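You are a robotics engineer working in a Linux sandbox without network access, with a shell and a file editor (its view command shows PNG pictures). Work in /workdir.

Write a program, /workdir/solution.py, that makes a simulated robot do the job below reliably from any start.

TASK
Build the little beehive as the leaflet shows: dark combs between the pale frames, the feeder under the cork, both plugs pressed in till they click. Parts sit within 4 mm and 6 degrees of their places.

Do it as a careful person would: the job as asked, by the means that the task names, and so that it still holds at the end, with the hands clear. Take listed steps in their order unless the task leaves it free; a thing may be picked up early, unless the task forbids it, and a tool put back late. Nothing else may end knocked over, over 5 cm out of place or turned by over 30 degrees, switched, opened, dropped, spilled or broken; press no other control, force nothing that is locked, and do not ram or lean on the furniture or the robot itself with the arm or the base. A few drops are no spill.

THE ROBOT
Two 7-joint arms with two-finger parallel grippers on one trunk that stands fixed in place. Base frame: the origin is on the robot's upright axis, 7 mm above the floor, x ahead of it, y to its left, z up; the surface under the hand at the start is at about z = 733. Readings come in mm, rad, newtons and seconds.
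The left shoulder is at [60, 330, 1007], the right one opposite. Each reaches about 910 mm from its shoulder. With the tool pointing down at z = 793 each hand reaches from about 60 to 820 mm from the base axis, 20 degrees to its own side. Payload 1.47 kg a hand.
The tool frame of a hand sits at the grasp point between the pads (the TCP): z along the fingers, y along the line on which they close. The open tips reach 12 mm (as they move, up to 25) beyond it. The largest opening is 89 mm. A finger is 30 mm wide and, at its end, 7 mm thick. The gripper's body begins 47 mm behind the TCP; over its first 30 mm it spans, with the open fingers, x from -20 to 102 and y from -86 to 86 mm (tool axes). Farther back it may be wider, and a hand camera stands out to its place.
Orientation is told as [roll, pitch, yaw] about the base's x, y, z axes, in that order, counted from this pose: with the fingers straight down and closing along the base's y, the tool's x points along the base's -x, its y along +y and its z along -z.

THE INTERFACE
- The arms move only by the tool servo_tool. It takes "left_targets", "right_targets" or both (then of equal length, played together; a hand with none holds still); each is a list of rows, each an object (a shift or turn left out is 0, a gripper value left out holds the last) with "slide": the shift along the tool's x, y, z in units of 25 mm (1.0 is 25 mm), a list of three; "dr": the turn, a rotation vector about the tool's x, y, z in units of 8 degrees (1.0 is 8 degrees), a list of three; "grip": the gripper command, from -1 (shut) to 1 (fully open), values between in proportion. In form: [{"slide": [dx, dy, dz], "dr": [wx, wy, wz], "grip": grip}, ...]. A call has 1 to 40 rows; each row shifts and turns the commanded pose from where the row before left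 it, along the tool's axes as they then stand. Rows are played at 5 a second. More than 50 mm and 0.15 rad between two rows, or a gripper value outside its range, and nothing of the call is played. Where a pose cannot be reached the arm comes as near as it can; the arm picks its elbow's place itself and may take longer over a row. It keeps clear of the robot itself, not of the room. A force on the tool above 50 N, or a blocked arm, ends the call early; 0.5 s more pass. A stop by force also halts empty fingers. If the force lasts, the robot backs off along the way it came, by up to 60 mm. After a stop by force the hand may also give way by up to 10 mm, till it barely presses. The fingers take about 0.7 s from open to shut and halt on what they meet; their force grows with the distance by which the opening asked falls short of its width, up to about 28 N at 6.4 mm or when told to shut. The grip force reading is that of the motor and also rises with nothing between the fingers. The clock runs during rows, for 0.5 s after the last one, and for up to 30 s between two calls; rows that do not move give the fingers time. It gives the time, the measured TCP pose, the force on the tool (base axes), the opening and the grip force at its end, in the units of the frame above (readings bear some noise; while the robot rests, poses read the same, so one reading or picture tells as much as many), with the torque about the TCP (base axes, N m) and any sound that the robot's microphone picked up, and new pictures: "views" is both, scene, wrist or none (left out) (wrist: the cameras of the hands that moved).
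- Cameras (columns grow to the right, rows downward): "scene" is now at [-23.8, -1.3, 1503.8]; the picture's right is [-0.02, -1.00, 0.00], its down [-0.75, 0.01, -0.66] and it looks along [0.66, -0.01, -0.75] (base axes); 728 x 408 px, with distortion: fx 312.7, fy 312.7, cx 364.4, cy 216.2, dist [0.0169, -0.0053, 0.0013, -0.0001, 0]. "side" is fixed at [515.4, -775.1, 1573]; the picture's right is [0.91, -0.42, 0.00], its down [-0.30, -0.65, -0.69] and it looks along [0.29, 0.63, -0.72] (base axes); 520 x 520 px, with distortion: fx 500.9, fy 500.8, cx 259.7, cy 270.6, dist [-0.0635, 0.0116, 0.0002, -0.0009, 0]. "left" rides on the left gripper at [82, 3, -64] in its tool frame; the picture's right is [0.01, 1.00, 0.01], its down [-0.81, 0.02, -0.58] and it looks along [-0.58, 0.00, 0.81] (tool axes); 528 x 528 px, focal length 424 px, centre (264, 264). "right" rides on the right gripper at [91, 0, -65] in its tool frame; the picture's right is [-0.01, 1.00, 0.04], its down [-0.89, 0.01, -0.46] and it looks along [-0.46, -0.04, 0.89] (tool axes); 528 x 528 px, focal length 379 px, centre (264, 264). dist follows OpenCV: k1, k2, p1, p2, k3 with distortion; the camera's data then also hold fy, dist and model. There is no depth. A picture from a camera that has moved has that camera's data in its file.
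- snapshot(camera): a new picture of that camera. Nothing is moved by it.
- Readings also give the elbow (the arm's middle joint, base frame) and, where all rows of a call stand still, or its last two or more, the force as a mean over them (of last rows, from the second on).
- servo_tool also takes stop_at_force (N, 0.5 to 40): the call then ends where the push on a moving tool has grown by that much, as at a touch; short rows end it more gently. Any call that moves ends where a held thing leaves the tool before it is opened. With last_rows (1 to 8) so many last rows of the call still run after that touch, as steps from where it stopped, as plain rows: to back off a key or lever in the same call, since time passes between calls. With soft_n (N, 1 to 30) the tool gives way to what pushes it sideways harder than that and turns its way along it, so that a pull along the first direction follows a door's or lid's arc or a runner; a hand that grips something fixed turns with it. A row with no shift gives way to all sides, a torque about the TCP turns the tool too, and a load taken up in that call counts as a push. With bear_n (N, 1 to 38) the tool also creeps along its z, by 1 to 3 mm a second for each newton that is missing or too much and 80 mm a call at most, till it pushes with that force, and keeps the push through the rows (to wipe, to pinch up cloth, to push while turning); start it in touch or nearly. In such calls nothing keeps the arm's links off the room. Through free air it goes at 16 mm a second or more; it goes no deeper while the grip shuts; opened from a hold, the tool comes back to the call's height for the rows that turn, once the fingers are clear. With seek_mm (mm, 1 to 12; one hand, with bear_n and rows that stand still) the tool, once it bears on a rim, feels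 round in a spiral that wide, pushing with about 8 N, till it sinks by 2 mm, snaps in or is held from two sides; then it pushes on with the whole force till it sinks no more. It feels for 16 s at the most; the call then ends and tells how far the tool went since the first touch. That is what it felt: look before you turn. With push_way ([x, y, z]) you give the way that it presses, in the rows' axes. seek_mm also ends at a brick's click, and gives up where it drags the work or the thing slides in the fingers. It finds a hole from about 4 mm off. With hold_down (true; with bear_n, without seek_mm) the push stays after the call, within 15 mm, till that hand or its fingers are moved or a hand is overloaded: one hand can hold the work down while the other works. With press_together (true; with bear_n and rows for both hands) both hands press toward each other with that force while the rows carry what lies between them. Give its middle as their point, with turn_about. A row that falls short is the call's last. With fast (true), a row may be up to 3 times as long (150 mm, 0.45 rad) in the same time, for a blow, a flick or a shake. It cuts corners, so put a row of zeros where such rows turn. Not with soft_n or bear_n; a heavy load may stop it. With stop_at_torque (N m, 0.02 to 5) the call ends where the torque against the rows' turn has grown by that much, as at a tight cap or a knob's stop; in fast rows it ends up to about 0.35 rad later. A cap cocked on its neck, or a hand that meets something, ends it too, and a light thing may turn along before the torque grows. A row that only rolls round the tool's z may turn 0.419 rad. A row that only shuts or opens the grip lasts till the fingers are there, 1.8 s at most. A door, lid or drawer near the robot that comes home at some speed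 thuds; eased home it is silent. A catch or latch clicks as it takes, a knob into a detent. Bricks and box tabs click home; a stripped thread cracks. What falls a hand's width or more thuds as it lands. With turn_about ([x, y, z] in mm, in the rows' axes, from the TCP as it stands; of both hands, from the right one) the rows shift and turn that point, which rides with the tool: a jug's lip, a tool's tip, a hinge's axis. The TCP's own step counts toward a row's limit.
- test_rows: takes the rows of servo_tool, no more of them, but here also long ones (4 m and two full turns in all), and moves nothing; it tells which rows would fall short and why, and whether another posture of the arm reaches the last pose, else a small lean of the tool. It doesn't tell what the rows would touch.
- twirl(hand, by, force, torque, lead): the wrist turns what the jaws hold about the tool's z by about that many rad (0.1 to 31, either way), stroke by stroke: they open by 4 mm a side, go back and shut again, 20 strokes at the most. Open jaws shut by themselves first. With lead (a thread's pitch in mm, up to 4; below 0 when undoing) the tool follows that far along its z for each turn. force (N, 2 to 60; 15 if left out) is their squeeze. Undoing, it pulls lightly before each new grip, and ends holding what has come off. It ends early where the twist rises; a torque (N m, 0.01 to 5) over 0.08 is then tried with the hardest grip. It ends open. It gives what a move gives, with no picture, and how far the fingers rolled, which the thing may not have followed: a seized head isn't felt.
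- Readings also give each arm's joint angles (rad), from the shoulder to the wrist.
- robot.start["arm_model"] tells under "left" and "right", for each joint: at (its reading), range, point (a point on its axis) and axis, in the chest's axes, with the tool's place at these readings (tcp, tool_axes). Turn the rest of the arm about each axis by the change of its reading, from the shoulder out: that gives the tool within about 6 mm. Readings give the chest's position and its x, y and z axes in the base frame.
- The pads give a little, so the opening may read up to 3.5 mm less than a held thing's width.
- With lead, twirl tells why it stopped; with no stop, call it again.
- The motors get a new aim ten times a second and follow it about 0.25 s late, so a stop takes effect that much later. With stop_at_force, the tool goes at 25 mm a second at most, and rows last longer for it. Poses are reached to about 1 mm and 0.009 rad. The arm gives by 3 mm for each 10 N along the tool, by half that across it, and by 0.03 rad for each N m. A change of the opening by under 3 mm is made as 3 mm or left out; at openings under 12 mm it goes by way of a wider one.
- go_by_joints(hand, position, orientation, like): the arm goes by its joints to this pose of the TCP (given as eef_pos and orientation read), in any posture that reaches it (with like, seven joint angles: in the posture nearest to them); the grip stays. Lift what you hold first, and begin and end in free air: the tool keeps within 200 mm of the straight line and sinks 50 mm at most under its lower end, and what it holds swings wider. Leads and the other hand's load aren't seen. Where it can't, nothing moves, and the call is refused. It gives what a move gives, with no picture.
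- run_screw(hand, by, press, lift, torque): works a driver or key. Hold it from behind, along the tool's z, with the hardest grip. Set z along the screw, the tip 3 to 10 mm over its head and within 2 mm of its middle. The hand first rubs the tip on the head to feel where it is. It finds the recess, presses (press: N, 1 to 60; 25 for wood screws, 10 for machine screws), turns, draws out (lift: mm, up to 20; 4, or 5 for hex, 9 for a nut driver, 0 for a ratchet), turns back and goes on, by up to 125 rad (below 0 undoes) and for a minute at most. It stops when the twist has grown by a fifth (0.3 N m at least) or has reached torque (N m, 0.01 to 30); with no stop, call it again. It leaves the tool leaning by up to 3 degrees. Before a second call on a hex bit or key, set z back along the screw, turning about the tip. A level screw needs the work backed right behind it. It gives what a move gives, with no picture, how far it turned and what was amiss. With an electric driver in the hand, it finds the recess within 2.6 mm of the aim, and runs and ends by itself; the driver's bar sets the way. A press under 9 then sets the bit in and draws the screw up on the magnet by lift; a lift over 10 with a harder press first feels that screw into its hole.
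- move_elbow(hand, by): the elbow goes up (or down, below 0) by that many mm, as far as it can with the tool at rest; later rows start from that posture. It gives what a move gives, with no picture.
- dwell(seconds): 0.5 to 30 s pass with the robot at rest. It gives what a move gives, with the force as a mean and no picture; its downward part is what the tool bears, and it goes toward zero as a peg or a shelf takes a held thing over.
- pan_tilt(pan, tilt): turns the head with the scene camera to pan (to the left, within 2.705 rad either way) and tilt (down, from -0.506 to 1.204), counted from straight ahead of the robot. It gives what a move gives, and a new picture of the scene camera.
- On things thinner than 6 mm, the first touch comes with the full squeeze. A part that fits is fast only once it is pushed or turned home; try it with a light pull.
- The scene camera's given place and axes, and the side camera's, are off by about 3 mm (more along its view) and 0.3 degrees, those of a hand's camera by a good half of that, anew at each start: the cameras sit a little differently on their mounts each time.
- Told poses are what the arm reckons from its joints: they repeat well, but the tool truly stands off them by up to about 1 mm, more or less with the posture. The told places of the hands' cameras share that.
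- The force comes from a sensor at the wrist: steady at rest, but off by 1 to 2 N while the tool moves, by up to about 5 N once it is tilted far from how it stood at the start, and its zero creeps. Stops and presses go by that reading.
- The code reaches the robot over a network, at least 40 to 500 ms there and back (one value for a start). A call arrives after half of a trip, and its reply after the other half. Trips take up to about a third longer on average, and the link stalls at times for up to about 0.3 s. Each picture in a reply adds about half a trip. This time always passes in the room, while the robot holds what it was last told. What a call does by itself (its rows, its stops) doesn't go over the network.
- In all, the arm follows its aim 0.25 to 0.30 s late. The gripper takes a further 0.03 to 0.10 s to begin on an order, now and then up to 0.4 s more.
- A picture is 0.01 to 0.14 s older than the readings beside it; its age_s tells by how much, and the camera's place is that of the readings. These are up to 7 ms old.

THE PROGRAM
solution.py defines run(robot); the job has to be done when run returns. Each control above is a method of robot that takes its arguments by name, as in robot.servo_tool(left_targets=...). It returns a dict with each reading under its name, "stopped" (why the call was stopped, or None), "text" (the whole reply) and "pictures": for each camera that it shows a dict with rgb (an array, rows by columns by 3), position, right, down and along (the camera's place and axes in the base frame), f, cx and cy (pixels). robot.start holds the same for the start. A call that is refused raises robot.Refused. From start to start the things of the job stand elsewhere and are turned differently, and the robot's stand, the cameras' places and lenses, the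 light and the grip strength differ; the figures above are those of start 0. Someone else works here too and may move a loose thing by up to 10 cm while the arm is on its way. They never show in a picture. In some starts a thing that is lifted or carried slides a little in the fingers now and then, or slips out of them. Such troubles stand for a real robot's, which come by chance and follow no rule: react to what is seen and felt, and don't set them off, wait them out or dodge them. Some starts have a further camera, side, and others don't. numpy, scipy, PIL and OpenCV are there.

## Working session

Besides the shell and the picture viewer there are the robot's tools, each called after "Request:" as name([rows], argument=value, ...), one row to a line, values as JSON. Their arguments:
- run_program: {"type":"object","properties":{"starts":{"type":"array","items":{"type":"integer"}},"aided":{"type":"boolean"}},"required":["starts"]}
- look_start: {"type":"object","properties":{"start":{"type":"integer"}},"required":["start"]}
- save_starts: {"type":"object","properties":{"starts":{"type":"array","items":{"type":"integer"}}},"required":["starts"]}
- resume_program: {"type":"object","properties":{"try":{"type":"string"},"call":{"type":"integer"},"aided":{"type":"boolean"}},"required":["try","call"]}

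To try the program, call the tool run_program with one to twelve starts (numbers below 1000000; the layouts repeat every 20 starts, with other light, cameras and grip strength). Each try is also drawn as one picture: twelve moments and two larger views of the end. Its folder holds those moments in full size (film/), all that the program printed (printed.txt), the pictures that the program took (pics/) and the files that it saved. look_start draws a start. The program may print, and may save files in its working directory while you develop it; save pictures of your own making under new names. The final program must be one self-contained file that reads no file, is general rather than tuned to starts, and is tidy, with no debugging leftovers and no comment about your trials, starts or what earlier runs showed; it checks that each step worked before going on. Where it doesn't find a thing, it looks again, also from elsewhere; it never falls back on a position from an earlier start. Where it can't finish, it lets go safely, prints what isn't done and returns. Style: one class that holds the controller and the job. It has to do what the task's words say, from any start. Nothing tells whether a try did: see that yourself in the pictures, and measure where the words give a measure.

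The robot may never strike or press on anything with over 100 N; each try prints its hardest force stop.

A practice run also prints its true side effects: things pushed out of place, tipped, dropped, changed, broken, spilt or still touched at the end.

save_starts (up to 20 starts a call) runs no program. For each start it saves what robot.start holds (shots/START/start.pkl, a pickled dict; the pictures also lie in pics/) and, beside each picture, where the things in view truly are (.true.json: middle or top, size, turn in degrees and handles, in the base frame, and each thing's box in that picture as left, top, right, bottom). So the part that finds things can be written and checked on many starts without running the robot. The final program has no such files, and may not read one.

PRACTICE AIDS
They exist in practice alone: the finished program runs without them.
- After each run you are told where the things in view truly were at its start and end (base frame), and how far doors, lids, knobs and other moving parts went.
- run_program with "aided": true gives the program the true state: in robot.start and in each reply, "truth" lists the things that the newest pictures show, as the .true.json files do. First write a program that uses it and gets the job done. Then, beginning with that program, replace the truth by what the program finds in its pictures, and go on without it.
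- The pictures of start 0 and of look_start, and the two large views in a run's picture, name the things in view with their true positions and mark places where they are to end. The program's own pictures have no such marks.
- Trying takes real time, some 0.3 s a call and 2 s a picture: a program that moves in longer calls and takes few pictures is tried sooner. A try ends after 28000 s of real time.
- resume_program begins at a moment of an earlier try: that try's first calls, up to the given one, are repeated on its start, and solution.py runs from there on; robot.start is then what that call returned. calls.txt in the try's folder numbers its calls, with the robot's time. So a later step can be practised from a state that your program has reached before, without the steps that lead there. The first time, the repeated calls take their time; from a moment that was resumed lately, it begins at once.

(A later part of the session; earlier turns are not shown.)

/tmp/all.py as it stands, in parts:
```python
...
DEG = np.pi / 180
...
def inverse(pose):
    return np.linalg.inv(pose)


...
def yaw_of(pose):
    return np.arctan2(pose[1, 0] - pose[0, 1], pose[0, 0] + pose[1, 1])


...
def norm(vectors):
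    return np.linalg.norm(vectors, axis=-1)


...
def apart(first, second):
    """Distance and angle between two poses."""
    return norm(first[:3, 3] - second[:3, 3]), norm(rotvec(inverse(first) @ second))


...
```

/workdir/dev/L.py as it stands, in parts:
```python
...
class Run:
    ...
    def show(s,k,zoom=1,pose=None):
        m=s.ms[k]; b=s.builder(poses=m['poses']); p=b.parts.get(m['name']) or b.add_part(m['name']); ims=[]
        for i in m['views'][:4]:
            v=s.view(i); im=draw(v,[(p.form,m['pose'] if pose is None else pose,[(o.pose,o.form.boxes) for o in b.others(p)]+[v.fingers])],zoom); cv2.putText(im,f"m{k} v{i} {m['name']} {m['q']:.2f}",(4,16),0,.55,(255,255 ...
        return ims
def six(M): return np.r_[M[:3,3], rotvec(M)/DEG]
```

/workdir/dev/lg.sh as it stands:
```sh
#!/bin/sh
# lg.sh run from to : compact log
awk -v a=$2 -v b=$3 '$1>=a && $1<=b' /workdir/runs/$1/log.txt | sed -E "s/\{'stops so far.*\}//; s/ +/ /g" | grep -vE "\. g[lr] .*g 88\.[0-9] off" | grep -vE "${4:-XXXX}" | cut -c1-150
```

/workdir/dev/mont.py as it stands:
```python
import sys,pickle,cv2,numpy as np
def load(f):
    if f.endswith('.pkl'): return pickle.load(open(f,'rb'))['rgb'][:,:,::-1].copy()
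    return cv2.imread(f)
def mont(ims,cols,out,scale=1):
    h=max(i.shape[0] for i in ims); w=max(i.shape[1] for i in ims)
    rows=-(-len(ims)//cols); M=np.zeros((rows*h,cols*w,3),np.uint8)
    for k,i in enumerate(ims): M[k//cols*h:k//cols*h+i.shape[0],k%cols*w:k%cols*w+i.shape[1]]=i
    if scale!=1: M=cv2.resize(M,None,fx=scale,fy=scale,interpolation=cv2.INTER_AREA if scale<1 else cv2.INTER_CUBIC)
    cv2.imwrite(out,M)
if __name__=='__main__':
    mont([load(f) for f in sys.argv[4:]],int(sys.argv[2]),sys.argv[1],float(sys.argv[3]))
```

```bash
cd /workdir/dev && cat > x2.py <<'E'
from L import *
for s in (68,75,77,76):
    r=Run(f'027_start{s}'); last=None
    for st in r.states:
        p=st['poses'].get('roof')
        if p is not None and (last is None or apart(p,last)[0]>3 or apart(p,last)[1]>.03):
            d=p[:2,3]-st['arms']['left'].shoulder[:2]
            print(s,st['call'],p[:3,3].round(),round(yaw_of(p)/DEG),'radial',round(norm(d)),round(np.arctan2(d[1],d[0])/DEG),'scale',round(st['scale'],3)); last=p
E
python x2.py; cd ..; for s in 68 75 77; do echo $s; awk '/SEAT cork/{f=1} f' runs/027_start$s/log.txt | grep -v ' m[0-9]' | grep -B1 -A4 'stop6' | grep -v '^--' | head -13 | sed 's/{.*}//' | cut -c1-150; done; sh dev/lg.sh 027_start76 575 640 'gl at' | grep roof | cut -c1-130 | head -30
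```

```text
68 56 [822. 271. 741.] 67 radial 764 -4 scale 0.963
68 458 [820. 272. 741.] 22 radial 763 -4 scale 0.963
68 511 [515.  -3. 861.] -28 radial 564 -36 scale 0.963
75 56 [928. 288. 747.] 102 radial 869 -3 scale 0.966
75 440 [926. 286. 747.] 147 radial 867 -3 scale 0.966
75 471 [929. 268. 747.] 158 radial 871 -4 scale 0.966
75 502 [941. 248. 747.] 158 radial 885 -5 scale 0.966
75 557 [466. -10. 867.] 67 radial 530 -40 scale 0.966
77 57 [885. 393. 750.] 111 radial 828 4 scale 0.936
77 441 [883. 391. 750.] 156 radial 826 4 scale 0.936
77 472 [884. 389. 750.] -19 radial 826 4 scale 0.936
77 503 [898. 471. 750.] -19 radial 850 10 scale 0.936
77 534 [898. 467. 750.] -7 radial 849 9 scale 0.936
77 565 [901. 460. 750.] 6 radial 851 9 scale 0.936
77 618 [492.   2. 866.] -84 radial 542 -37 scale 0.936
76 101 [898. 206. 732.] 67 radial 847 -8 scale 0.967
76 491 [913. 181. 732.] 22 radial 866 -10 scale 0.967
76 522 [916. 203. 732.] -169 radial 865 -8 scale 0.967
76 553 [920. 206. 732.] -180 radial 869 -8 scale 0.967
76 584 [925. 212. 732.] 169 radial 873 -8 scale 0.967
76 615 [939. 225. 732.] -20 radial 885 -7 scale 0.967
76 640 [958. 234. 732.] 13 radial 903 -6 scale 0.967
68
454    . gl at [816.1 271.3 863.9] F [0.7 -0.6 -0.1] g 88.8  off [0.5 0.9 -0.1 0.2]
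455    . sl [-21.1 0 45.3] stop6 at [815.9 271.4 814.5] F [0.7 -0.2 0.1] g 88.8  off [0.3 1 0.5 0.2]
456    . sl [0 0 0] at [815.6 270.9 813.1] F [1.2 -0.5 -0.5] g 47.6 the held thing left the tool  off [0 0.5 -0.9 0.6]
457    . sl [0 0 0] at [815.3 270.6 813.7] F [1.2 -0.7 -0.2] g 38.4 the held thing left the tool  off [-0.3 -0.3 0.6 0.4]
458    . sl [20.8 0.1 -45.5] at [815 271.1 863.6] F [0.2 -0.3 -0.3] g 42.4  off [-0.3 0.5 -0.1 0]
459    . sl [0 0 0] at [815.3 271 864] F [0.4 -0.2 -0.2] g 88.8  off [0 0.4 0.3 0.1]
486    . sl [-4.2 0 9.1] at [819.6 270.1 854.5] F [0.4 -0.2 0.3] g 38.7  off [0.5 0.3 0.5 0.3]
488    . sl [-16.9 0 36.3] stop6 at [819.4 269.7 814.1] F [0.6 -0.3 0.4] g 38.7  off [0.3 -0.1 0.1 0.3]
490    . sl [0 0 0] at [819.3 269.8 814.1] F [1.3 0.3 0.4] g 17.2  off [0.2 0 0.1 0.3]
492    . sl [21.1 0 -45.3] at [818.9 269.3 863.9] F [0.6 -0.4 -3.3] g 17.2  off [-0.2 -0.5 -0.1 0.4]
493  PATH 20 top 0 dq 0.59 0.1s
494    . sl [-253.7 174.1 -250.5] at [510.3 0.4 983.8] F [0.6 -0.2 -3.4] g 17.2  off [-0.7 0.1 -0.2 0.2]
496    . sl [-0.3 0 1] at [510.9 -0.4 982.4] F [0.4 -0.6 -3.3] g 17.2  off [-0.2 -0.7 -0.6 0.3]
75
436    . gl at [917.8 291.8 867.9] F [-0.5 -1.7 -1] g 88.7 off [0.2 0.2 0.3 0.3]
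437    . sl [-41 0 28.7] stop6 at [917.5 291.5 817.4] F [0 -1.2 -0.5] g 88.7 off [-0.1 -0.1 -0.2 0.2]
438    . sl [0 0 0] at [916.7 292.3 816.6] F [-1.5 -1.3 -0.3] g 48.5 the held thing left the tool off [-0.9 0.7 -1 0.3]
439    . sl [0 0 0] at [916.2 292.4 817.9] F [0 -1 -0.9] g 42.8 the held thing left the tool off [-0.5 0.1 1.3 0.7]
440    . sl [41.2 0.1 -28.3] at [916.9 292.6 868.5] F [-0.1 -1.6 -0.3] g 42.3 off [0.7 0.2 0.6 0.5]
441    . sl [0 0 0] at [916.9 292.8 869] F [-0.2 -1.6 -0.4] g 88.7 off [0.7 0.4 1.1 0.5]
467    . gl at [919.6 271.3 868.6] F [-0.6 -1.2 -0.7] g 88.7 off [-0.1 -0.2 1 0.2]
468    . sl [-41 0 28.7] stop6 at [919.7 272 817.3] F [-0.6 -1.6 -0.6] g 88.7 off [0 0.5 -0.3 0.2]
469    . sl [0 0 0] at [919 270.9 818.7] F [-0.1 -1.4 1] g 34.3 the held thing left the tool off [-0.7 -0.6 1.1 1.2]
470    . sl [0 0 0] at [918.9 270.9 818.6] F [-0.3 -1.5 -1.1] g 42.3 off [-0.1 0 -0.1 0.6]
471    . sl [41.2 0 -28.3] at [919.3 270.6 868.6] F [-0.9 -1.3 -1] g 42.3 off [0.3 -0.3 -0.1 0.5]
472    . sl [0 0 0] at [919.3 270.5 868.7] F [-0.8 -1.1 -1] g 88.7 off [0.3 -0.4 0 0.5]
498    . gl at [932 252 867.7] F [-0.2 -1.3 -1] g 88.7 off [0.1 0.4 0.1 0.3]
77
437    . gl at [876.9 394.4 869.2] F [-1.5 0 -1.2] g 88.9  off [-0.2 0.1 -2 0.2]
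438    . sl [-28.7 0 41] stop6 at [876.9 393.9 820.7] F [-1.5 -0.4 0.2] g 88.9  off [-0.2 -0.4 -0.5 0.1]
439    . sl [0 0 0] at [879.8 394.2 835.4] F [-1.3 -0.1 13.3] g 29.2  off [2.7 -0.1 14.2 1.4]
440    . sl [0 0 0] at [880.4 395 838.2] F [-1.4 -0.3 -0.1] g 41.3  off [3.3 0.7 17 2.1]
441    . sl [28.7 0 -41] at [877.3 394 870.8] F [-1.4 -0.3 0.1] g 41.3  off [0.2 -0.3 -0.4 0.1]
442    . sl [0 0 0] at [877.3 394 870.9] F [-1.2 -0.3 0.1] g 88.9  off [0.2 -0.3 -0.3 0.1]
468    . gl at [877.4 391.8 871.2] F [-1.5 -0.1 0] g 88.9  off [0 0.5 0 0.3]
469    . sl [-28.7 0 41] stop6 at [878 392.3 820.7] F [-1.2 0.3 0.2] g 88.9  off [0.6 1 -0.5 0.3]
470    . sl [0 0 0] at [878.4 391.9 821.2] F [-1.1 0.5 2.2] g 16.0  off [1 0.6 0 0.2]
471    . sl [0 0 0] at [878 391.6 820] F [-2 0.4 0.6] g 42.1  off [0.6 0.3 -1.2 0.2]
472    . sl [28.7 0 -41] at [877.6 391.2 870.5] F [-1.6 0.1 -0.1] g 42.1  off [0.2 -0.1 -0.7 0.2]
473    . sl [0 0 0] at [877.7 391.4 870.9] F [-1.4 0 -0.1] g 88.9  off [0.3 0.1 -0.3 0.2]
499    . gl at [890.6 474.4 870.8] F [-2 0 -0.4] g 88.9  off [0.4 0.4 0.3 0.2]
578 m428 roof v199+3 q 0.58 w 0.48 n 829 d [-0.2 -0.2 0.9 -0.1 0.3 -0.1] err 0.3 -0.7 0.6 tilt 0.3/0
578 m429 roof v199+3 q 0.55 w 0.46 n 830 d [0 -0.3 0 0 0 -0.1] err 0.5 -0.8 -0.3 tilt 0.0/0
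578 m430 roof v199+3 q 0.55 w 0.47 n 830 d [0 -0.2 0 0 0 0] err 0.5 -0.8 -0.3 tilt 0.0/0
589 m431 roof v203+1 q 0.13 w 0.09 n 310 d [-0.7 2.2 1.8 1.4 -2.4 -1.5] err -14.9 -7.5 1.5 tilt 2.8/0 UNSURE
589 m432 roof v203+1 q 0.13 w 0.09 n 310 d [1 4.7 0 0 0 -0.9] err -13.2 -5.0 -0.3 tilt 0.0/0 UNSURE
601 m433 roof v205+5 q 0.53 w 0.39 n 1314 d [-0.6 -1.4 1 -0.6 0.4 0.6] err 0.4 0.6 0.7 tilt 0.7/0
601 m434 roof v205+5 q 0.51 w 0.43 n 1290 d [-0.4 -1.4 0 0 0 0.6] err 0.6 0.6 -0.3 tilt 0.0/0
601 m435 roof v205+5 q 0.51 w 0.43 n 1290 d [-0.1 -0.3 0 0 0 0] err 0.6 0.6 -0.3 tilt 0.0/0
601 m436 roof v205+5 q 0.34 w 0.15 n 1221 d [-2.5 -1 1 -0.6 0 0.8] err -33.5 -15.0 0.7 tilt 0.6/0 UNSURE
601 m437 roof v205+5 q 0.32 w 0.15 n 1252 d [-2.4 -1.1 0 0 0 0.9] err -33.4 -15.1 -0.3 tilt 0.0/0 UNSURE
601 m438 roof v205+5 q 0.32 w 0.15 n 1252 d [0.1 -0.4 0 0 0 0.1] err -33.4 -15.1 -0.3 tilt 0.0/0 UNSURE
601 m439 roof v205+5 q 0.15 w 0.09 n 1015 d [-0.2 -2.2 -4.2 -0.2 -0.2 0.6] err -35.2 -248.2 -4.6 tilt 0.3/0 UNSURE
601 m440 roof v205+5 q 0.12 w 0.10 n 1004 d [0.1 -2.9 0 0 0 1] err -34.9 -248.9 -0.3 tilt 0.0/0 UNSURE
601 m441 roof v205+5 q 0.12 w 0.10 n 1006 d [0.4 -0.4 0 0 0 0.3] err -34.9 -248.5 -0.3 tilt 0.0/0 UNSURE
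601 m442 roof v205+5 q 0.53 w 0.40 n 1314 d [1.3 0.5 -1.3 -0.5 0.6 -0.1] err 0.5 0.6 0.6 tilt 0.7/0
601 m443 roof v205+5 q 0.51 w 0.43 n 1290 d [1.5 0.5 0 0 0 -0.1] err 0.6 0.6 -0.3 tilt 0.0/0
601 m444 roof v205+5 q 0.51 w 0.43 n 1290 d [-0.1 -0.3 0 0 0 0] err 0.6 0.6 -0.3 tilt 0.0/0
601 m445 roof v205+5 q 0.28 w 0.09 n 1139 d [-0.2 0.7 -1.3 -1.9 -2.4 0.2] err -1.4 0.8 18.9 tilt 176.4/0 UNSURE
601 m446 roof v205+5 q 0.53 w 0.43 n 1080 d [0.5 0.1 1.2 -0.5 0.6 -0.2] err -0.4 -0.1 -17.9 tilt 179.6/0
601 m447 roof v205+5 q 0.30 w 0.10 n 1337 d [0.2 -0.3 -1.1 0.2 1 -0.1] err -18.6 -49.8 2.6 tilt 1.4/0 UNSURE
601 m448 roof v205+5 q 0.27 w 0.15 n 1301 d [1 -0.2 0 0 0 -0.2] err -17.9 -49.0 -0.3 tilt 0.0/0 UNSURE
601 m449 roof v205+5 q 0.27 w 0.15 n 1301 d [0.2 0.1 0 0 0 -0.1] err -17.8 -49.0 -0.3 tilt 0.0/0 UNSURE
601 m450 roof v205+5 q 0.45 w 0.28 n 512 d [3 -0.3 -1.8 0.4 -2.3 0.7] err 159.6 -224.6 47.3 tilt 60.6/0
601 m451 roof v205+5 q 0.44 w 0.18 n 483 d [0.9 0.2 -3.2 -0.7 -0.4 0.6] err 139.5 -219.9 59.9 tilt 119.3/0 UNSURE
601 m452 roof v205+5 q 0.45 w 0.29 n 438 d [0.8 -1.7 -2 -0.7 0.2 -1.5] err 163.7 -199.4 92.9 tilt 120.1/0
601 m453 roof v205+5 q 0.50 w 0.27 n 329 d [4.8 -2.4 -4.3 -0.7 -1.1 -0.1] err 157.6 -235.2 46.8 tilt 60.5/0
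601 m454 roof v205+5 q 0.49 w 0.13 n 434 d [2.8 -1.9 -3.5 -1.1 -0.2 -1.3] err 181.1 -203.0 82.2 tilt 60.1/0 UNSURE
601 m455 roof v205+5 q 0.26 w 0.07 n 720 d [1.4 -2.9 -2 -0.3 -1 -0.1] err -203.5 -60.6 -2.9 tilt 2.4/0 UNSURE
601 m456 roof v205+5 q 0.23 w 0.07 n 677 d [1.9 -2.5 0 0 0 -0.1] err -203.8 -60.8 -0.3 tilt 0.0/0 UNSURE
601 m457 roof v205+5 q 0.23 w 0.07 n 678 d [1 0.2 0 0 0 -0.1] err -203.7 -60.9 -0.3 tilt 0.0/0 UNSURE
```

View /workdir/runs/027_start76/film.png

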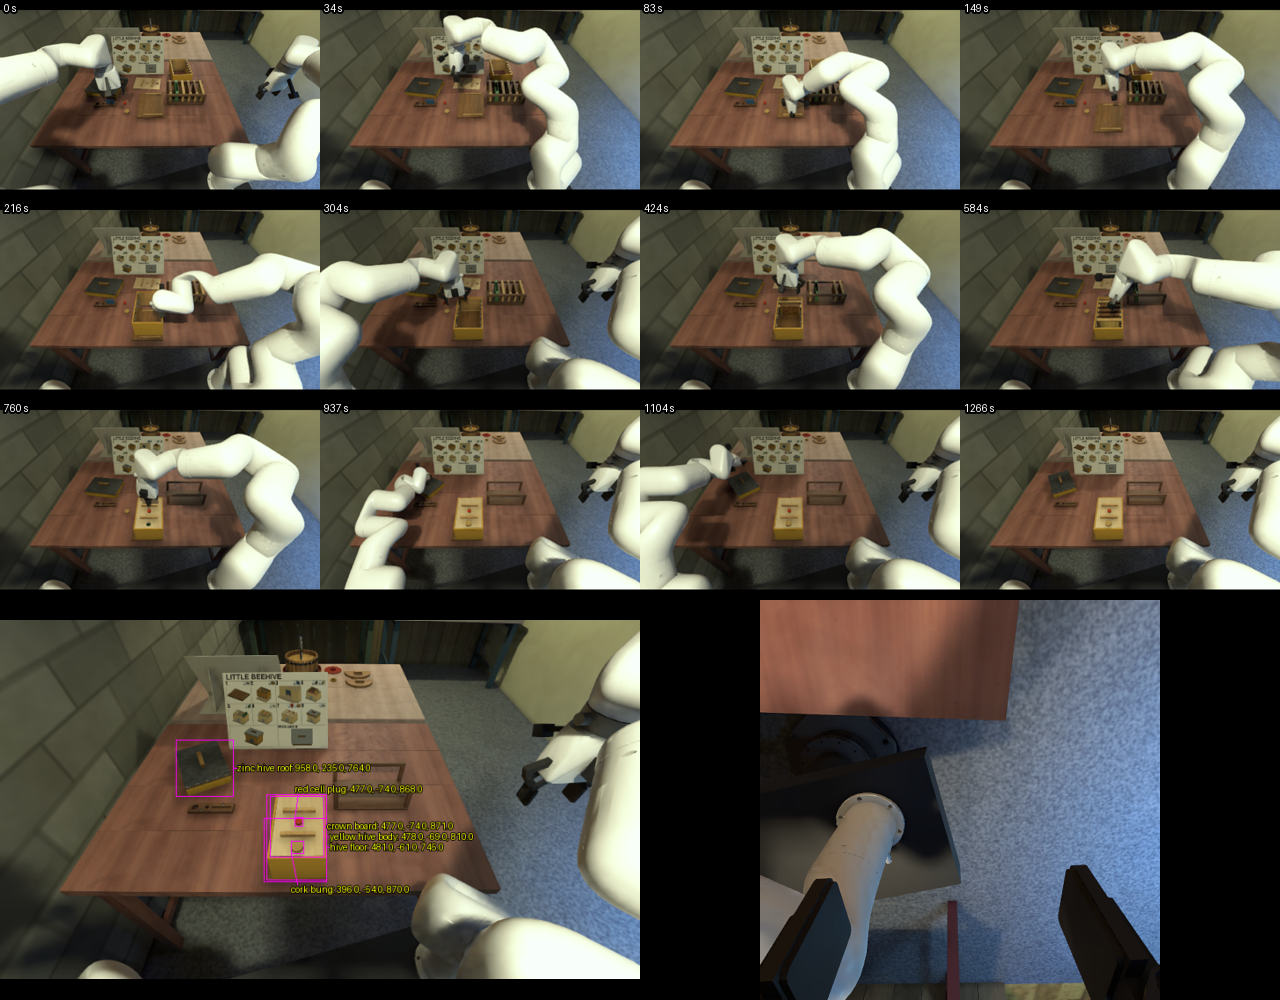

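```bash
cd /workdir/dev && ls; cat build.sh; cat w7.py; cat resume.py 2>/dev/null; cat sm.sh; grep -h "passed its limit" ../runs/027*/log.txt | cut -c1-160; grep -m1 -H "stops so far" ../runs/027*/log.txt | cut -c1-200
```

```text
D.py
L.py
build.sh
c1.py
c2.py
c3.py
cal016.pkl
cal1.py
cal2.py
drops.py
e1.py
e2.py
e3.py
e4.py
ed.py
fing.py
fing2.py
lg.sh
lib0.py
meas.pkl
meas.py
mkstock.py
mont.py
ov.py
raw.py
show.py
sm.sh
stock
survey_prog.py
t.py
t2.py
trace.py
tune2.py
vis0.py
w1.py
w2.py
w3.py
w4.py
w5.py
w6.py
w7.py
w8.py
x1.py
x2.py
z1.py
z2.py
#!/bin/sh
cd /workdir && cat src/[1-8]*.py > solution.py
[ -n "$1" ] && cat "$@" >> solution.py
python3 -c "import ast;ast.parse(open('/workdir/solution.py').read())"
from L import *
class Stop(Exception): pass
def fake(b,p):
    b.travel=b.reach=b.servo=b.set_gap=b.glide=b.touch_top=b.bear=lambda *a,**k:None
    b.aims={h:np.eye(4) for h in HANDS}
for s in map(int,sys.argv[1:]):
    b=stock(s); st=b.way_to_site()
    if st: b.parts['floor'].pose=st[-1]
    for n in list(STEPS)[:-1]: b.parts[n].pose=b.seat(b.parts[n]); b.built.append(n)
    p=b.parts['roof']; fake(b,p); out=[]
    for _ in range(5):
        t=time.time(); pick,spot=b.plan(p); at=f'({p.pose[0,3]:.0f},{p.pose[1,3]:.0f},{yaw_of(p.pose)/DEG:.0f})'
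        if pick: out.append(at+f' pick {pick.hand} {pick.cost:.1f} {spot is None}'); break
        out.append(at+(' swivel' if b.swivel(p) else ' draw'+str(b.draw_near(p) or ''))+f' {time.time()-t:.0f}s')
    print(s,*out,flush=True)
#!/bin/sh
for d in /workdir/runs/$1*; do echo "== $(basename $d): $(grep -E 'SLID|BLIND|SETBACK|SEAT.*False|REFUSED|DOWN' $d/log.txt | sed -E 's/^[0-9]+ +DOWN (.).*left /\1/; s/RuntimeError: //' | cut -c1-70 | tr '\n' ';')"; done
428    . sl [0 0 0] at [589.6 -39 899.9] F [-0.8 0 1.1] g 42.8 the force on the tool passed its limit at 50 N (the readings are from after the stop) {'stops so 
459    . sl [0 0 0] at [453.8 28.3 897.7] F [0 -0.2 -0.4] g 24.3 the force on the tool passed its limit at 50 N (the readings are from after the stop) {'stops s
414    . sl [0 0 0] at [495.9 -76 908.7] F [-0.4 1.4 2] g 39.8 the force on the tool passed its limit at 50 N (the readings are from after the stop) {'stops so 
423    . sl [0 0 0] at [416.1 42.2 916.1] F [-0.1 -0.4 0.3] g 26.4 the force on the tool passed its limit at 50 N (the readings are from after the stop) {'stops
753    . sl [0 0 0] at [519.2 59.7 903.1] F [-0.5 -0.5 1.2] g 37.6 the force on the tool passed its limit at 52 N (the readings are from after the stop) {'stops
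../runs/027_start68/log.txt:428    . sl [0 0 0] at [589.6 -39 899.9] F [-0.8 0 1.1] g 42.8 the force on the tool passed its limit at 50 N (the readings are from after the stop) {'stops so far': '1, th
../runs/027_start72/log.txt:459    . sl [0 0 0] at [453.8 28.3 897.7] F [0 -0.2 -0.4] g 24.3 the force on the tool passed its limit at 50 N (the readings are from after the stop) {'stops so far': '1, 
../runs/027_start77/log.txt:414    . sl [0 0 0] at [495.9 -76 908.7] F [-0.4 1.4 2] g 39.8 the force on the tool passed its limit at 50 N (the readings are from after the stop) {'stops so far': '1, th
../runs/027_start79/log.txt:423    . sl [0 0 0] at [416.1 42.2 916.1] F [-0.1 -0.4 0.3] g 26.4 the force on the tool passed its limit at 50 N (the readings are from after the stop) {'stops so far': '1
../runs/027_start91/log.txt:753    . sl [0 0 0] at [519.2 59.7 903.1] F [-0.5 -0.5 1.2] g 37.6 the force on the tool passed its limit at 52 N (the readings are from after the stop) {'stops so far': '1
```

```bash
cd /workdir && for a in "68 424 436" "72 455 467" "79 419 431"; do set -- $a; echo == $1; sh dev/lg.sh 027_start$1 $2 $3 ' m[0-9]' | sed "s/'stops so far': '[^']*'//; s/(the readings.*stop)//" | cut -c1-210; done; grep -h "bear22" runs/02[67]*/log.txt | grep -c snap;  grep -h "bear22" runs/02[67]*/log.txt | wc -l;  grep -h "bear[23][08]" runs/027*/log.txt | sed -E 's/.*(bear[0-9]+).*(snap).*/\1 \2/; t; s/.*(bear[0-9]+).*/\1/' | sort | uniq -c
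```

```text
== 68
425 . sl [-0.5 -0.6 7] at [590.2 -39.4 911.4] F [0.6 -0.2 0.2] g 31.2 off [0 0.1 0.1 0.2]
426 . sl [0.2 0 5.9] stop5 at [589.8 -39.5 909.3] F [0.6 -0.4 0.7] g 31.2 TOUCH off [-0.4 0 3.9 0.2]
426 DOWN cork left 5.7
427 . sl [0 0 0] bear22 hold1 soft2 at [590.1 -39.9 906.3] F [-1.7 1.9 22.1] g 31.2 {'left_still pressing with': 22} off [0.3 -0.4 -3 1.3]
428 . sl [0 0 0] at [589.6 -39 899.9] F [-0.8 0 1.1] g 42.8 the force on the tool passed its limit at 50 N  off 
429 . sl [-0.5 -0.1 -21] at [588.8 -39.1 920.9] F [0.6 -0.4 -0.1] g 35.2 off [-0.6 -0.3 0 0.2]
430 . sl [-0.1 0 -40] at [589.3 -38.2 960.7] F [0.5 -0.4 -0.5] g 35.2 off [-0.8 -0.1 -0.2 0.2]
431 . gl at [214.8 519.7 1130.2] F [0.5 -0.1 0.2] g 35.2 off [-0.2 -0.3 0.2 0.2]
432 . sr [0 0 0] at [215.2 -520.3 1130] F [0.7 -0.8 0.5] g 0.0 off [0.2 -0.3 0 0.2]
433 . gr at [589.2 -39.2 963.7] F [0.3 -0.7 0.4] g 0.0 off [-0.2 1.4 0.1 0.2]
434 . sr [0 0 42] at [589.2 -40.7 921.5] F [0.5 -0.6 0.6] g 0.0 off [-0.2 -0.1 -0.1 0.2]
435 . sr [0 0 20] stop5 at [589.5 -40.4 916.1] F [0.9 -0.4 0.7] g 0.0 TOUCH off [0.1 0.2 14.5 0.2]
436 . sr [0 0 0] bear20 hold1 soft2 at [590.2 -40.8 915.1] F [1.4 0 17.8] g 0.0 {'right_still pressing with': 20, 'stops so far': '1, the hardest at 5
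== 72
456 . sl [-0.2 -0.6 7] at [454.8 27.9 914] F [0.2 -0.3 -0.5] g 21.7 off [0.2 0.4 -0.1 0.3]
457 . sl [0.1 -0.1 12.3] stop5 at [454.7 27.2 902.5] F [0 -0.2 2] g 21.7 off [0.1 -0.3 0.7 0.3]
457 DOWN plug left 2.2
458 . sl [0 0 0] bear22 hold1 soft2 at [454.8 27.1 901.3] F [-2.4 1.3 22.4] g 21.7 {'left_still pressing with': 22, 'heard': 'snap'} off [0.2 -0.4 -0.
459 . sl [0 0 0] at [453.8 28.3 897.7] F [0 -0.2 -0.4] g 24.3 the force on the tool passed its limit at 50 N  of
460 . sl [-0.1 0.2 -21] at [454.3 28.1 918.3] F [0.2 -0.4 -0.6] g 23.9 off [0.6 -0.2 -0.4 0.1]
461 . sl [0 0 -40] at [454.4 27.8 958] F [-0.2 -0.1 -0.6] g 23.6 off [0.4 -0.3 -0.7 0.1]
462 . sl [0 0 0] at [454.3 27.6 958.3] F [-0.2 -0.2 -0.5] g 0.0 off [0.3 -0.5 -0.4 0.1]
463 . gl at [455.8 27.4 959.2] F [-0.1 -0.3 -0.5] g 0.0 off [0.4 0.3 -0.1 0.2]
464 . sl [0 0 42] at [455.5 27.1 917.5] F [-0.1 -0.2 -0.7] g 0.0 off [0.1 0 0.2 0.3]
465 . sl [0 0 20] stop5 at [455.7 27.1 909.7] F [-0.4 -0.2 0] g 0.0 TOUCH off [0.3 0 12.4 0.2]
466 . sl [0 0 0] bear20 hold1 soft2 at [456 26.9 909.5] F [-1.3 0.7 20.7] g 0.0 {'left_still pressing with': 20, 'stops so far': '1, the hardest at 50
467 . sl [-0.1 1.1 -65] at [453.9 28.7 959.7] F [0 -0.6 -1] g 0.0 off [-2.1 1.8 -14.8 1.2]
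== 79
420 . sl [1 -0.1 7] at [417.9 41.3 933.5] F [0.5 0 -0.3] g 21.6 off [0.5 -0.1 0.3 0.1]
421 . sl [0 0 12.3] stop5 at [417.4 41.1 920.5] F [0.3 0.2 0.3] g 21.6 off [0 -0.3 -0.3 0.2]
421 DOWN plug left 1.2
422 . sl [0 0 0] bear22 hold1 soft2 at [417.6 41.1 920.2] F [-0.8 0.7 21.7] g 21.6 {'left_still pressing with': 22} off [0.2 -0.3 -0.6 0.8]
423 . sl [0 0 0] at [416.1 42.2 916.1] F [-0.1 -0.4 0.3] g 26.4 the force on the tool passed its limit at 50 N  
424 . sl [0 -0.1 -21] at [416.3 42.4 936.4] F [0.4 0.3 -0.5] g 24.8 off [0.2 0.1 -0.7 0.2]
425 . sl [0 0 -40] at [416.3 42.6 977] F [0.4 -0.1 -0.1] g 24.8 off [0.3 0.4 -0.1 0.1]
426 . gl at [214.3 520.5 1129.3] F [0.5 0 -0.5] g 24.8 off [-0.7 0.5 -0.7 0.1]
427 . sr [0 0 0] at [214.8 -520 1130] F [-1.4 0 -0.4] g 0.0 off [-0.2 0 0 0.2]
428 . gr at [417.5 41.1 978.1] F [-1 0.2 -0.2] g 0.0 off [-0.3 0.1 0.2 0.2]
429 . sr [0 0 42] at [417.5 41.2 935.9] F [-1.4 0.2 -0.4] g 0.0 off [-0.3 0.2 0 0.3]
430 . sr [0 0 20] stop5 at [418.5 41.6 930.1] F [-1.6 0.1 0.1] g 0.0 TOUCH off [0.7 0.6 14.2 0.2]
431 . sr [0 0 0] bear20 hold1 soft2 at [418.4 41.7 929.7] F [-2.2 -1.2 20.2] g 0.0 {'right_still pressing with': 20, 'stops so far': '1, the hardest a
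25
40
     15 bear20
      1 bear20 snap
      6 bear30 snap
```

```bash
cd /workdir && grep -h -A1 "bear[23][08]" runs/027*/log.txt | grep -- "-6[0-9.]*\]" | sed -E 's/.*off //' | tr '\n' ' '; echo; grep -h -A2 "bear" runs/02[0-3]*/log.txt | grep -v hold | grep -v " m[0-9]" | grep -A2 bear | head -30 | cut -c1-170
```

```text
[-2 -1.7 -14.6 1.2] [-4.2 -3.2 -24.6 1.9] [-2.1 1.8 -14.8 1.2] [-2.5 -2.3 -15.9 1.2] [-4 4.3 -23.9 1.6] [-1.8 -1.6 -16.4 1.3] [-2.8 -1.7 -14.3 1.1] [-2.8 2.2 -13.6 1.2] [-2.1 -1.5 -14.4 1] [-2.8 3.6 -25.8 2] [-2.8 -2.2 -14.3 1.1] [-3.8 -3.8 -26.3 2] [-3.3 -4.7 -23.2 2] [-2.7 1.8 -15.3 1.5] [-2.6 -2.3 -13 0.9] [-3.9 -4.3 -24.7 1.8] grep: runs/02[0-3]*/log.txt: No such file or directory
```

```bash
cd /workdir && cat > solution.py <<'E'
import numpy as np
def run(robot):
    def go(tag,rows,**k):
        r=robot.servo_tool(left_targets=rows,**k)
        print(tag,r['left_eef_pos'],r['left_ft_force'],r['left_finger_gap'],r['stopped'],r.get('heard'),r['time'])
    print(robot.start['left_eef_pos'])
    go('bear',[{}]*12,bear_n=22,soft_n=2)
    go('still',[{}]*3)
    go('still',[{}]*3)
    go('open',[dict(grip=42/44.5-1)]*2)
    go('still',[{}]*3)
    go('up',[dict(slide=[0,0,-.2])]*6)
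E
```

```text
(no output)
```

Request:
resume_program(try="027_start68", call=426)

```text
start 68: the program ran to its end; ended at 695 s after 6 calls; force stops 0; side effects: the hand isn't clear of hive body; picture: runs/029_start68/film.png
truly, at the start (base frame, mm): hive floor middle [629.0, -81.0, 754.0], turned -28.0 degrees; yellow hive body middle [897.0, -364.0, 797.0], turned 90.0 degrees; pale wax frame middle [727.0, -456.0, 803.0], turned -88.0 degrees; dark comb frame middle [721.0, -237.0, 803.0], turned -88.0 degrees; dark comb frame middle [726.0, -412.0, 803.0], turned -88.0 degrees; dark comb frame middle [725.0, -369.0, 803.0], turned -88.0 degrees; pale wax frame middle [724.0, -325.0, 803.0], turned -88.0 degrees; green feeder middle [722.0, -281.0, 803.0], turned -88.0 degrees; crown board middle [880.0, -113.0, 750.0], turned -80.0 degrees; blue entrance slide middle [640.0, 187.0, 768.0], turned -88.0 degrees; zinc hive roof middle [820.0, 271.0, 773.0], turned 67.0 degrees; cork bung middle [566.0, 168.0, 749.0], turned -18.0 degrees; red cell plug middle [656.0, 95.0, 752.0], turned 16.0 degrees
truly, at the end (base frame, mm): hive floor middle [509.0, -14.0, 754.0], turned -28.0 degrees; yellow hive body middle [512.0, -6.0, 818.0], turned -28.0 degrees; pale wax frame middle [441.0, 38.0, 821.0], turned -28.0 degrees; dark comb frame middle [470.0, 21.0, 821.0], turned -28.0 degrees; dark comb frame middle [530.0, -9.0, 821.0], turned -28.0 degrees; dark comb frame middle [499.0, 6.0, 821.0], turned -28.0 degrees; pale wax frame middle [559.0, -26.0, 821.0], turned -28.0 degrees; green feeder middle [588.0, -40.0, 821.0], turned -28.0 degrees; crown board middle [514.0, -1.0, 879.0], turned -28.0 degrees; blue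 entrance slide middle [479.0, -72.0, 789.0], turned 152.0 degrees; zinc hive roof middle [820.0, 271.0, 773.0], turned 67.0 degrees; cork bung middle [588.0, -40.0, 882.0], turned -45.0 degrees; red cell plug middle [514.0, -1.0, 876.0], turned -11.0 degrees
[589.8, -39.6, 909.0]
bear [589.8, -39.9, 906.3] [0.4, 0.9, 21.6] 31.2 None None 688.1
still [589.8, -39.9, 906.3] [0.5, 0.7, 21.8] 31.2 None None 689.3
still [589.8, -39.9, 906.3] [0.3, 0.6, 21.7] 31.2 None None 690.5
open [589.7, -39.8, 906.2] [0.6, -0.4, -0.1] 42.0 None None 692.2
still [589.7, -39.8, 906.3] [0.6, -0.3, 0.1] 42.0 None None 693.4
up [586.4, -36.6, 917.4] [0.5, -0.3, 0.0] 42.0 None None 695.2
```

```bash
cd /workdir && grep -h -A3 "bear22" runs/027_start7[58]/log.txt runs/026_start6[01]/log.txt | sed "s/'stops so far': '[^']*'//; s/(the readings.*stop)//; s/'[a-z]*_still pressing with'/P/" | cut -c1-170; cat > solution.py <<'E'
import numpy as np
def run(robot):
    def go(tag,rows,**k):
        r=robot.servo_tool(left_targets=rows,**k)
        print(tag,r['left_eef_pos'],r['left_ft_force'],r['left_finger_gap'],r['stopped'],r.get('heard'),r['time'])
    print(robot.start['left_eef_pos'])
    go('bear',[{}]*12,bear_n=22,soft_n=2)
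    go('open',[dict(grip=42/44.5-1)]*2)
    for k in range(4): go('up',[dict(slide=[0,0,-.12])]*1)
    go('up',[dict(slide=[0,0,-1])]*2)
E
```

```text
370    . sl [0 0 0] bear22 hold1 soft2 at [467 -10.4 910.9] F [-2.2 0.1 22.8] g 20.7 {P: 22} off [0.1 -0.2 -0.5 1.1]
371    . sl [0 0 0] at [466.2 -9 906.5] F [-1.4 0.2 16.4] g 29.6 off [-0.8 1.4 -4.4 0.6]
372    . sl [0.1 0 -21] at [463.8 -6.6 915.7] F [-0.4 -1.6 -0.8] g 33.2 off [-3.2 3.5 -16.2 1.5]
373    . sl [0 0.1 -40] at [463.9 -6.6 955.5] F [-0.5 -1.4 -0.7] g 33.2 off [-2.8 3.1 -16.4 1.5]
--
411    . sl [0 0 0] bear22 hold1 soft2 at [500.4 67.2 912.7] F [-2.6 -0.9 21.6] g 31.6 {P: 22} off [0.8 -0.6 -2.9 1.1]
412    . sl [0 0 0] at [498.3 68.8 905] F [-1.1 -1.4 11.2] g 46.4 off [-2.1 1.6 -7.7 0.5]
413    . sl [0 0 -21] at [496.1 70.4 917.4] F [-0.4 -1.5 -0.6] g 45.2 off [-4.3 3.3 -16.3 1.1]
414    . sl [0 0 -40] at [496.5 69 957.2] F [-0.8 -1.7 -1] g 45.2 off [-3.9 2 -16.5 1.3]
--
364    . sl [0 0 0] bear22 hold1 soft2 at [472.2 -6.6 896.6] F [-0.6 1.3 22] g 20.4 {P: 22, 'heard': 'snap'} off [0.4 -0.3 -1.8 1.1]
365    . sl [0 0 0] at [470.9 -5.9 892.6] F [-0.2 0.6 16.5] g 29.6 off [-1.3 0.7 -4 0.3]
366    . sl [0.1 0 -21] at [468.1 -3.3 902.7] F [0.2 0.2 -0.2] g 32.4 off [-4.1 3.3 -14.9 1.1]
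367    . sl [0 0 -40] at [468.9 -4.2 941.9] F [0.2 0.2 -0.2] g 32.4 off [-3.1 2.3 -15.7 1.2]
--
405    . sl [0 0 0] bear22 hold1 soft2 at [535.9 43.1 899.1] F [-1.1 0.9 22.2] g 30.4 {P: 22} off [0.2 -0.5 -2.8 1.4]
406    . sl [0 0 0] at [534 45.1 890.8] F [-1.7 1.3 11.8] g 46.0 off [-1.9 2 -8.3 0.6]
407    . sl [-0.1 0 -21] at [531.9 46.5 904] F [2 2.1 -0.7] g 44.5 off [-3.9 3.5 -16.1 1.3]
408    . sl [0 0 -40] at [532.7 45.4 943.6] F [0 -0.1 -0.4] g 44.5 off [-2.9 2.7 -16.5 1.3]
--
373    . sl [0 0 0] bear22 hold1 soft2 at [468.1 -10.6 891.7] F [-1.8 0.3 21.6] g 20.3 {P: 22, 'heard': 'snap'} off [-0.1 -0.3 -1.5 0.5]
374    . sl [0 0 0] at [467.8 -10.1 889.8] F [-0.2 -1.3 0.5] g 26.5 the force on the tool passed its limit at 50 N  {} off [-0.3 0.5 -1.9 0.2]
375    . sl [-0.2 0 -21] at [467.5 -9.5 910.2] F [-0.3 -0.6 -0.1] g 22.2 {} off [-0.2 0.5 -0.6 0.2]
376    . sl [0 0 -40] at [467.7 -8.9 949.9] F [-0.4 -0.6 -0.3] g 22.2 {} off [0 0.7 -0.9 0.2]
--
411    . sl [0 0 0] bear22 hold1 soft2 at [484.8 -88.2 891.5] F [-1.7 0.5 22] g 30.4 {P: 22, 'heard': 'snap', } off [0.2 -0.1 -5.2 0.9]
412    . sl [0 0 0] at [484.5 -87.3 887.6] F [-0.6 0.3 15.8] g 41.0 {} off [-0.3 0.9 -3.9 0.3]
413    . sl [-0.1 0 -21] at [483.7 -87.5 888.2] F [1 -0.8 1.4] g 43.3 the held thing left the tool {} off [-1 0.7 -24.3 0.1]
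414    . sl [0 0 -40] at [483.2 -88.2 927.4] F [-0.3 -0.6 -0.1] g 43.7 {} off [-0.3 -0.5 -0.8 0.2]
--
350    . sl [0 0 0] bear22 hold1 soft2 at [451.6 -18.5 904.9] F [-1.1 1.4 22.8] g 21.6 {P: 22, 'heard': 'snap'} off [-0.1 0 -1.9 1]
351    . sl [0 0 0] at [451.4 -17.6 902.1] F [-1 1.6 19.1] g 32.1 off [-0.2 0.9 -2.8 0.7]
352    . sl [1.5 0 -20.9] at [451.5 -17.4 902.8] F [0 -0.9 1.1] g 34.0 the held thing left the tool off [-0.1 0.4 -23.1 0.7]
353    . sl [0.3 0.2 -40] at [449.7 -15.9 942.2] F [-0.5 0.1 -0.7] g 33.5 off [0.4 0.5 -0.5 0.1]
--
388    . sl [0 0 0] bear22 hold1 soft2 at [366 -25.2 904.9] F [-0.5 -0.7 17.4] g 32.4 {P: 22, 'heard': 'snap'} off [0.4 -0.7 -5.3 0.6]
389    . sl [0 0 0] at [365.1 -23.9 899.6] F [-0.2 -0.4 11.5] g 47.5 off [-0.9 1.3 -5.3 0.4]
390    . sl [-0.2 0 -21] at [362.7 -21.2 911.4] F [-0.1 -0.2 -0.7] g 45.9 off [-3.3 4 -14.5 1]
391    . sl [0 0 -40] at [363.3 -22.4 951.7] F [0 0 -0.6] g 45.9 off [-2.6 3.2 -14.2 1.1]
```

Request:
resume_program(try="027_start68", call=426)

```text
start 68: the program ran to its end; ended at 694 s after 7 calls; force stops 0; side effects: none; picture: runs/030_start68/film.png
truly, at the start (base frame, mm): hive floor middle [629.0, -81.0, 754.0], turned -28.0 degrees; yellow hive body middle [897.0, -364.0, 797.0], turned 90.0 degrees; pale wax frame middle [727.0, -456.0, 803.0], turned -88.0 degrees; dark comb frame middle [721.0, -237.0, 803.0], turned -88.0 degrees; dark comb frame middle [726.0, -412.0, 803.0], turned -88.0 degrees; dark comb frame middle [725.0, -369.0, 803.0], turned -88.0 degrees; pale wax frame middle [724.0, -325.0, 803.0], turned -88.0 degrees; green feeder middle [722.0, -281.0, 803.0], turned -88.0 degrees; crown board middle [880.0, -113.0, 750.0], turned -80.0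 degrees; blue entrance slide middle [640.0, 187.0, 768.0], turned -88.0 degrees; zinc hive roof middle [820.0, 271.0, 773.0], turned 67.0 degrees; cork bung middle [566.0, 168.0, 749.0], turned -18.0 degrees; red cell plug middle [656.0, 95.0, 752.0], turned 16.0 degrees
truly, at the end (base frame, mm): hive floor middle [509.0, -14.0, 754.0], turned -28.0 degrees; yellow hive body middle [512.0, -6.0, 818.0], turned -28.0 degrees; green feeder middle [588.0, -40.0, 821.0], turned -28.0 degrees; crown board middle [514.0, -1.0, 879.0], turned -28.0 degrees; blue entrance slide middle [479.0, -72.0, 789.0], turned 152.0 degrees; zinc hive roof middle [820.0, 271.0, 773.0], turned 67.0 degrees; cork bung middle [588.0, -40.0, 882.0], turned -45.0 degrees; red cell plug middle [514.0, -1.0, 876.0], turned -11.0 degrees
[589.8, -39.6, 909.0]
bear [589.8, -39.9, 906.3] [0.4, 0.9, 21.6] 31.2 None None 688.1
open [589.8, -39.8, 906.3] [0.4, -0.4, -0.1] 42.0 None None 690.1
up [588.8, -38.1, 899.9] [1.9, -0.3, 9.9] 42.4 None None 691.0
up [588.6, -37.9, 899.9] [3.4, -1.8, 6.2] 42.0 None None 691.8
up [588.2, -37.4, 900.3] [4.6, -2.8, 2.3] 42.0 None None 692.6
up [587.8, -36.9, 900.8] [4.1, -1.5, -0.4] 41.6 None None 693.4
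up [587.6, -36.5, 949.1] [0.3, -0.2, -0.2] 42.0 None None 694.4
```

```bash
cd /workdir/dev && cat > x2.py <<'E'
from L import *
for s in sys.argv[1:]:
    r=Run(s); last=None
    for i,v in enumerate(r.vs):
        for t in v['truth'] or []:
            if t['name']=='zinc hive roof':
                c=(tuple(np.round(t['centre'])),round(t['yaw']))
                if c!=last: print(s,'call',v['call'],'v',i,np.array(c[0]),c[1]); last=c
E
python x2.py 027_start68 027_start75 027_start76 027_start77; cd ..;  sh dev/lg.sh 027_start77 498 570 ' m[0-9]|gl at' | sed 's/{.*}//' | cut -c1-130; grep -n "roof" runs/027_start91/log.txt | head -5 | cut -c1-150
```

```text
027_start68 call 3 v 0 [820. 271. 773.] 67
027_start68 call 461 v 152 [821. 274. 773.] 51
027_start68 call 491 v 166 [822. 274. 773.] 51
027_start68 call 493 v 167 [822. 273. 822.] 51
027_start68 call 495 v 168 [515.  -2. 942.] -28
027_start68 call 498 v 169 [514.  -2. 915.] -28
027_start68 call 506 v 170 [515.  -2. 893.] -28
027_start75 call 3 v 0 [928. 288. 779.] -78
027_start75 call 443 v 146 [931. 270. 779.] -67
027_start75 call 474 v 158 [942. 249. 779.] -52
027_start75 call 505 v 170 [943. 242. 779.] -36
027_start75 call 538 v 185 [943. 242. 829.] -36
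027_start75 call 540 v 186 [466. -10. 949.] -113
027_start75 call 543 v 187 [466. -10. 923.] -113
027_start75 call 552 v 188 [466. -11. 899.] -113
027_start76 call 3 v 0 [898. 206. 764.] -113
027_start76 call 494 v 167 [918. 202. 764.] -124
027_start76 call 525 v 179 [921. 205. 764.] -134
027_start76 call 556 v 191 [925. 210. 764.] -146
027_start76 call 587 v 203 [939. 222. 764.] -156
027_start76 call 618 v 215 [958. 235. 764.] -167
027_start77 call 3 v 0 [885. 393. 781.] 111
027_start77 call 444 v 147 [885. 391. 781.] 116
027_start77 call 475 v 159 [900. 474. 781.] 116
027_start77 call 506 v 171 [899. 469. 781.] 128
027_start77 call 537 v 183 [901. 463. 781.] 141
027_start77 call 568 v 195 [905. 455. 781.] 153
027_start77 call 600 v 210 [905. 455. 831.] 153
027_start77 call 602 v 211 [492.   2. 948.] 95
027_start77 call 605 v 212 [492.   2. 922.] 95
027_start77 call 613 v 213 [492.   2. 897.] 96
498 . sl [0 0 0] at [793.7 247.7 1026.9] F [-1.5 0.1 0.1] g 88.9 off [0.2 0.1 0.5 0.3]
500 . sl [-35.4 0 35.4] stop6 at [890.4 473.6 821.3] F [-1.7 -0.2 -0.1] g 88.9 off [0.2 -0.4 0.8 0.2]
501 . sl [0 0 0] at [891.9 473.4 834.4] F [-3.6 -0.8 12.5] g 25.7 off [1.7 -0.6 13.9 1.3]
502 . sl [0 0 0] at [891.2 473.5 838.3] F [-1.9 -0.3 -0.4] g 41.3 off [1 -0.5 17.8 2]
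503 . sl [35.4 0 -35.4] at [890.5 473.6 871.5] F [-2 -0.3 -0.6] g 41.3 off [0.3 -0.4 1 0.2]
504 . sl [0 0 0] at [890.5 473.7 871.1] F [-1.9 -0.2 -0.5] g 88.9 off [0.3 -0.3 0.6 0.2]
529 . sl [0 0 0] at [757.1 451.2 1016.5] F [-2.1 0.3 0] g 88.9 off [0 0.3 0 0.3]
531 . sl [-35.4 0 35.4] stop6 at [890 468.2 821.5] F [-2.1 0 -0.1] g 88.9 off [0.4 0.7 1 0.2]
532 . sl [0 0 0] at [891.9 465.5 833.8] F [-5.3 -0.6 11.9] g 26.9 off [2.3 -2 13.3 1.5]
533 . sl [0 0 0] at [891.8 464.8 838.2] F [-2 -0.1 0] g 41.3 off [2.2 -2.7 17.7 2.2]
534 . sl [35.4 0 -35.4] at [889.4 468.1 871.6] F [-2.4 0.1 -0.3] g 41.3 off [-0.2 0.6 1.1 0.2]
535 . sl [0 0 0] at [889.4 467.8 871.2] F [-2.3 0.1 -0.2] g 88.9 off [-0.2 0.3 0.7 0.2]
560 . sl [0 0 0] at [717.9 548.4 966.9] F [-2.5 -0.5 -0.3] g 88.9 off [0 0 0 0.2]
562 . sl [-35.4 0 35.4] stop6 at [891.9 459 820.7] F [-2 0.1 -0.2] g 88.9 off [-0.4 -0.2 0.2 0.1]
563 . sl [0 0 0] at [895 456.8 835.4] F [-5.4 -0.6 12.4] g 25.4 off [2.7 -2.4 14.9 0.9]
564 . sl [0 0 0] at [895.5 456.3 837.1] F [-2.4 -0.1 -0.3] g 42.1 off [3.2 -2.9 16.6 1.5]
565 . sl [35.4 0 -35.4] at [891.9 458.6 871.3] F [-2.5 0.5 -0.1] g 42.1 off [-0.4 -0.6 0.8 0.3]
566 . sl [0 0 0] at [891.9 458.9 871] F [-2.2 0.2 0] g 88.9 off [-0.4 -0.3 0.5 0.3]
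19:34   m0 roof v0+15 q 0.57 w 0.51 n 1142 d [-0.5 2.3 0 0 0 0.6] err -1.5 0.3 0.8 tilt 0.0/0
20:34   m1 roof v0+15 q 0.28 w 0.21 n 1634 d [4.3 -0.7 2.5 0 0 -1.3] err -264.7 -242.7 3.4 tilt 0.0/0 UNSURE
21:34   m2 roof v0+15 q 0.24 w 0.18 n 1156 d [-5.5 4.9 -0.1 0 0 -0.8] err 1.5 -1.1 0.7 tilt 0.0/0 UNSURE
22:34   m3 roof v0+15 q 0.29 w 0.25 n 1664 d [3.2 -3.2 2.7 0 0 -1.3] err -281.8 -265.2 3.6 tilt 0.0/0 UNSURE
1109:776   m498 roof v261+1 q 0.68 w 0.59 n 377 d [-0.3 -0.3 0.2 0.2 0.2 0.1] err -0.7 0.7 0.2 tilt 0.3/0
```

```bash
cd /workdir && sh dev/lg.sh 027_start65 255 294 'gr at|gl at|UNSURE' | cut -c1-150 | (head -14; echo ...; tail -5); cd dev; cat > x3.py <<'E'
from L import *
r=Run('027_start65'); k=max(i for i,m in enumerate(r.ms) if m['name']=='pale 2' and len(m['views'])==4)
ims=r.show(k); cv2.imwrite('../v/a.png',np.vstack([np.hstack(ims[:2]),np.hstack(ims[2:])]))
m=r.ms[k]; print(six(inverse(m['poses']['rack'])@m['pose']), m['poses']['rack'][:3,3], yaw_of(m['poses']['rack'])/DEG, six(inverse(m['poses']['rack'])@m['poses']['feeder']), (inverse(m['poses']['rack'])@m['pose']))
E
python x3.py
```

```text
257 . sr [-2.2 0 85] at [701 -357.4 885.7] F [-0.4 -0.5 0.8] g 28.4 off [0.3 0 0.3 0.2]
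258 m196 pale 2 v91+0 q 0.56 w 0.62 n 72 d [-0.8 0.3 0 0 0 -0.1] err 1.4 -0.0 -3.7 tilt 1.5/0
259 . sr [-1 0 40] stop6 at [701 -357.4 845.2] F [-0.3 -0.1 0.4] g 28.4 off [0.3 0.1 -0.2 0.2]
260 m197 pale 2 v92+0 q 0.41 w 0.36 n 79 d [-0.5 0.4 0 0 0 -0.1] err 1.8 0.1 -3.7 tilt 1.5/0
261 . sr [0 0 0] at [701.2 -357.4 845.6] F [-0.5 -0.2 0.6] g 17.6 off [0.5 0.1 0.2 0.2]
262 m198 pale 2 held v93+0 q 0.42 w 0.35 n 46 d [0.1 -0.5 0 0 0.4 0.3] err 1.4 0.3 -3.7 tilt 1.0/0
263 . sr [3.3 0.1 -125] at [701.3 -357.3 970] F [-0.4 0.1 0.4] g 17.2 off [0.6 0.2 -0.4 0.2]
264 m200 pale 2 held v94+0 q 0.48 w 0.21 n 61 d [-0.1 -0.2 3.9 -0.1 -2.2 -0.2] err -0.0 0.5 -0.3 tilt 1.2/0
264 SLID pale 2 [0.2 -0.2 -3.9 0.1 -2.2 0.2]
264 PATH 20 top 0 dq 0.03 0.1s
265 . sr [-380.6 -137 -39.1] at [608.2 -241.9 970.1] F [-0.1 -0.2 0.1] g 0.0 the held thing left the tool off [184.1 -228.7 -25.5 54.2]
265 SETBACK the pale 2 slipped out of the fingers
266 . sr [0 0 0] at [608.3 -241.7 970.3] F [-0.1 0.2 -0.1] g 88.8 off [0.1 0.2 0.2 0.1]
278 m202 feeder v95+5 q 0.64 w 0.50 n 1416 d [-0.7 2.9 -0.3 0 0 -1.7] err -1.2 -0.6 -0.0 tilt 0.0/0
...
[ -9.69 -37.8   13.78 -99.77  40.65 102.17] [ 686.91 -251.96  730.6 ] 96.62506471155838 [66.87  0.45 14.39  0.    0.   -1.68] [[ -0.02  -0.7   -0.71  -9.69]
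 [  0.02  -0.71   0.7  -37.8 ]
 [ -1.    -0.     0.02  13.78]
 [  0.     0.     0.     1.  ]]
```

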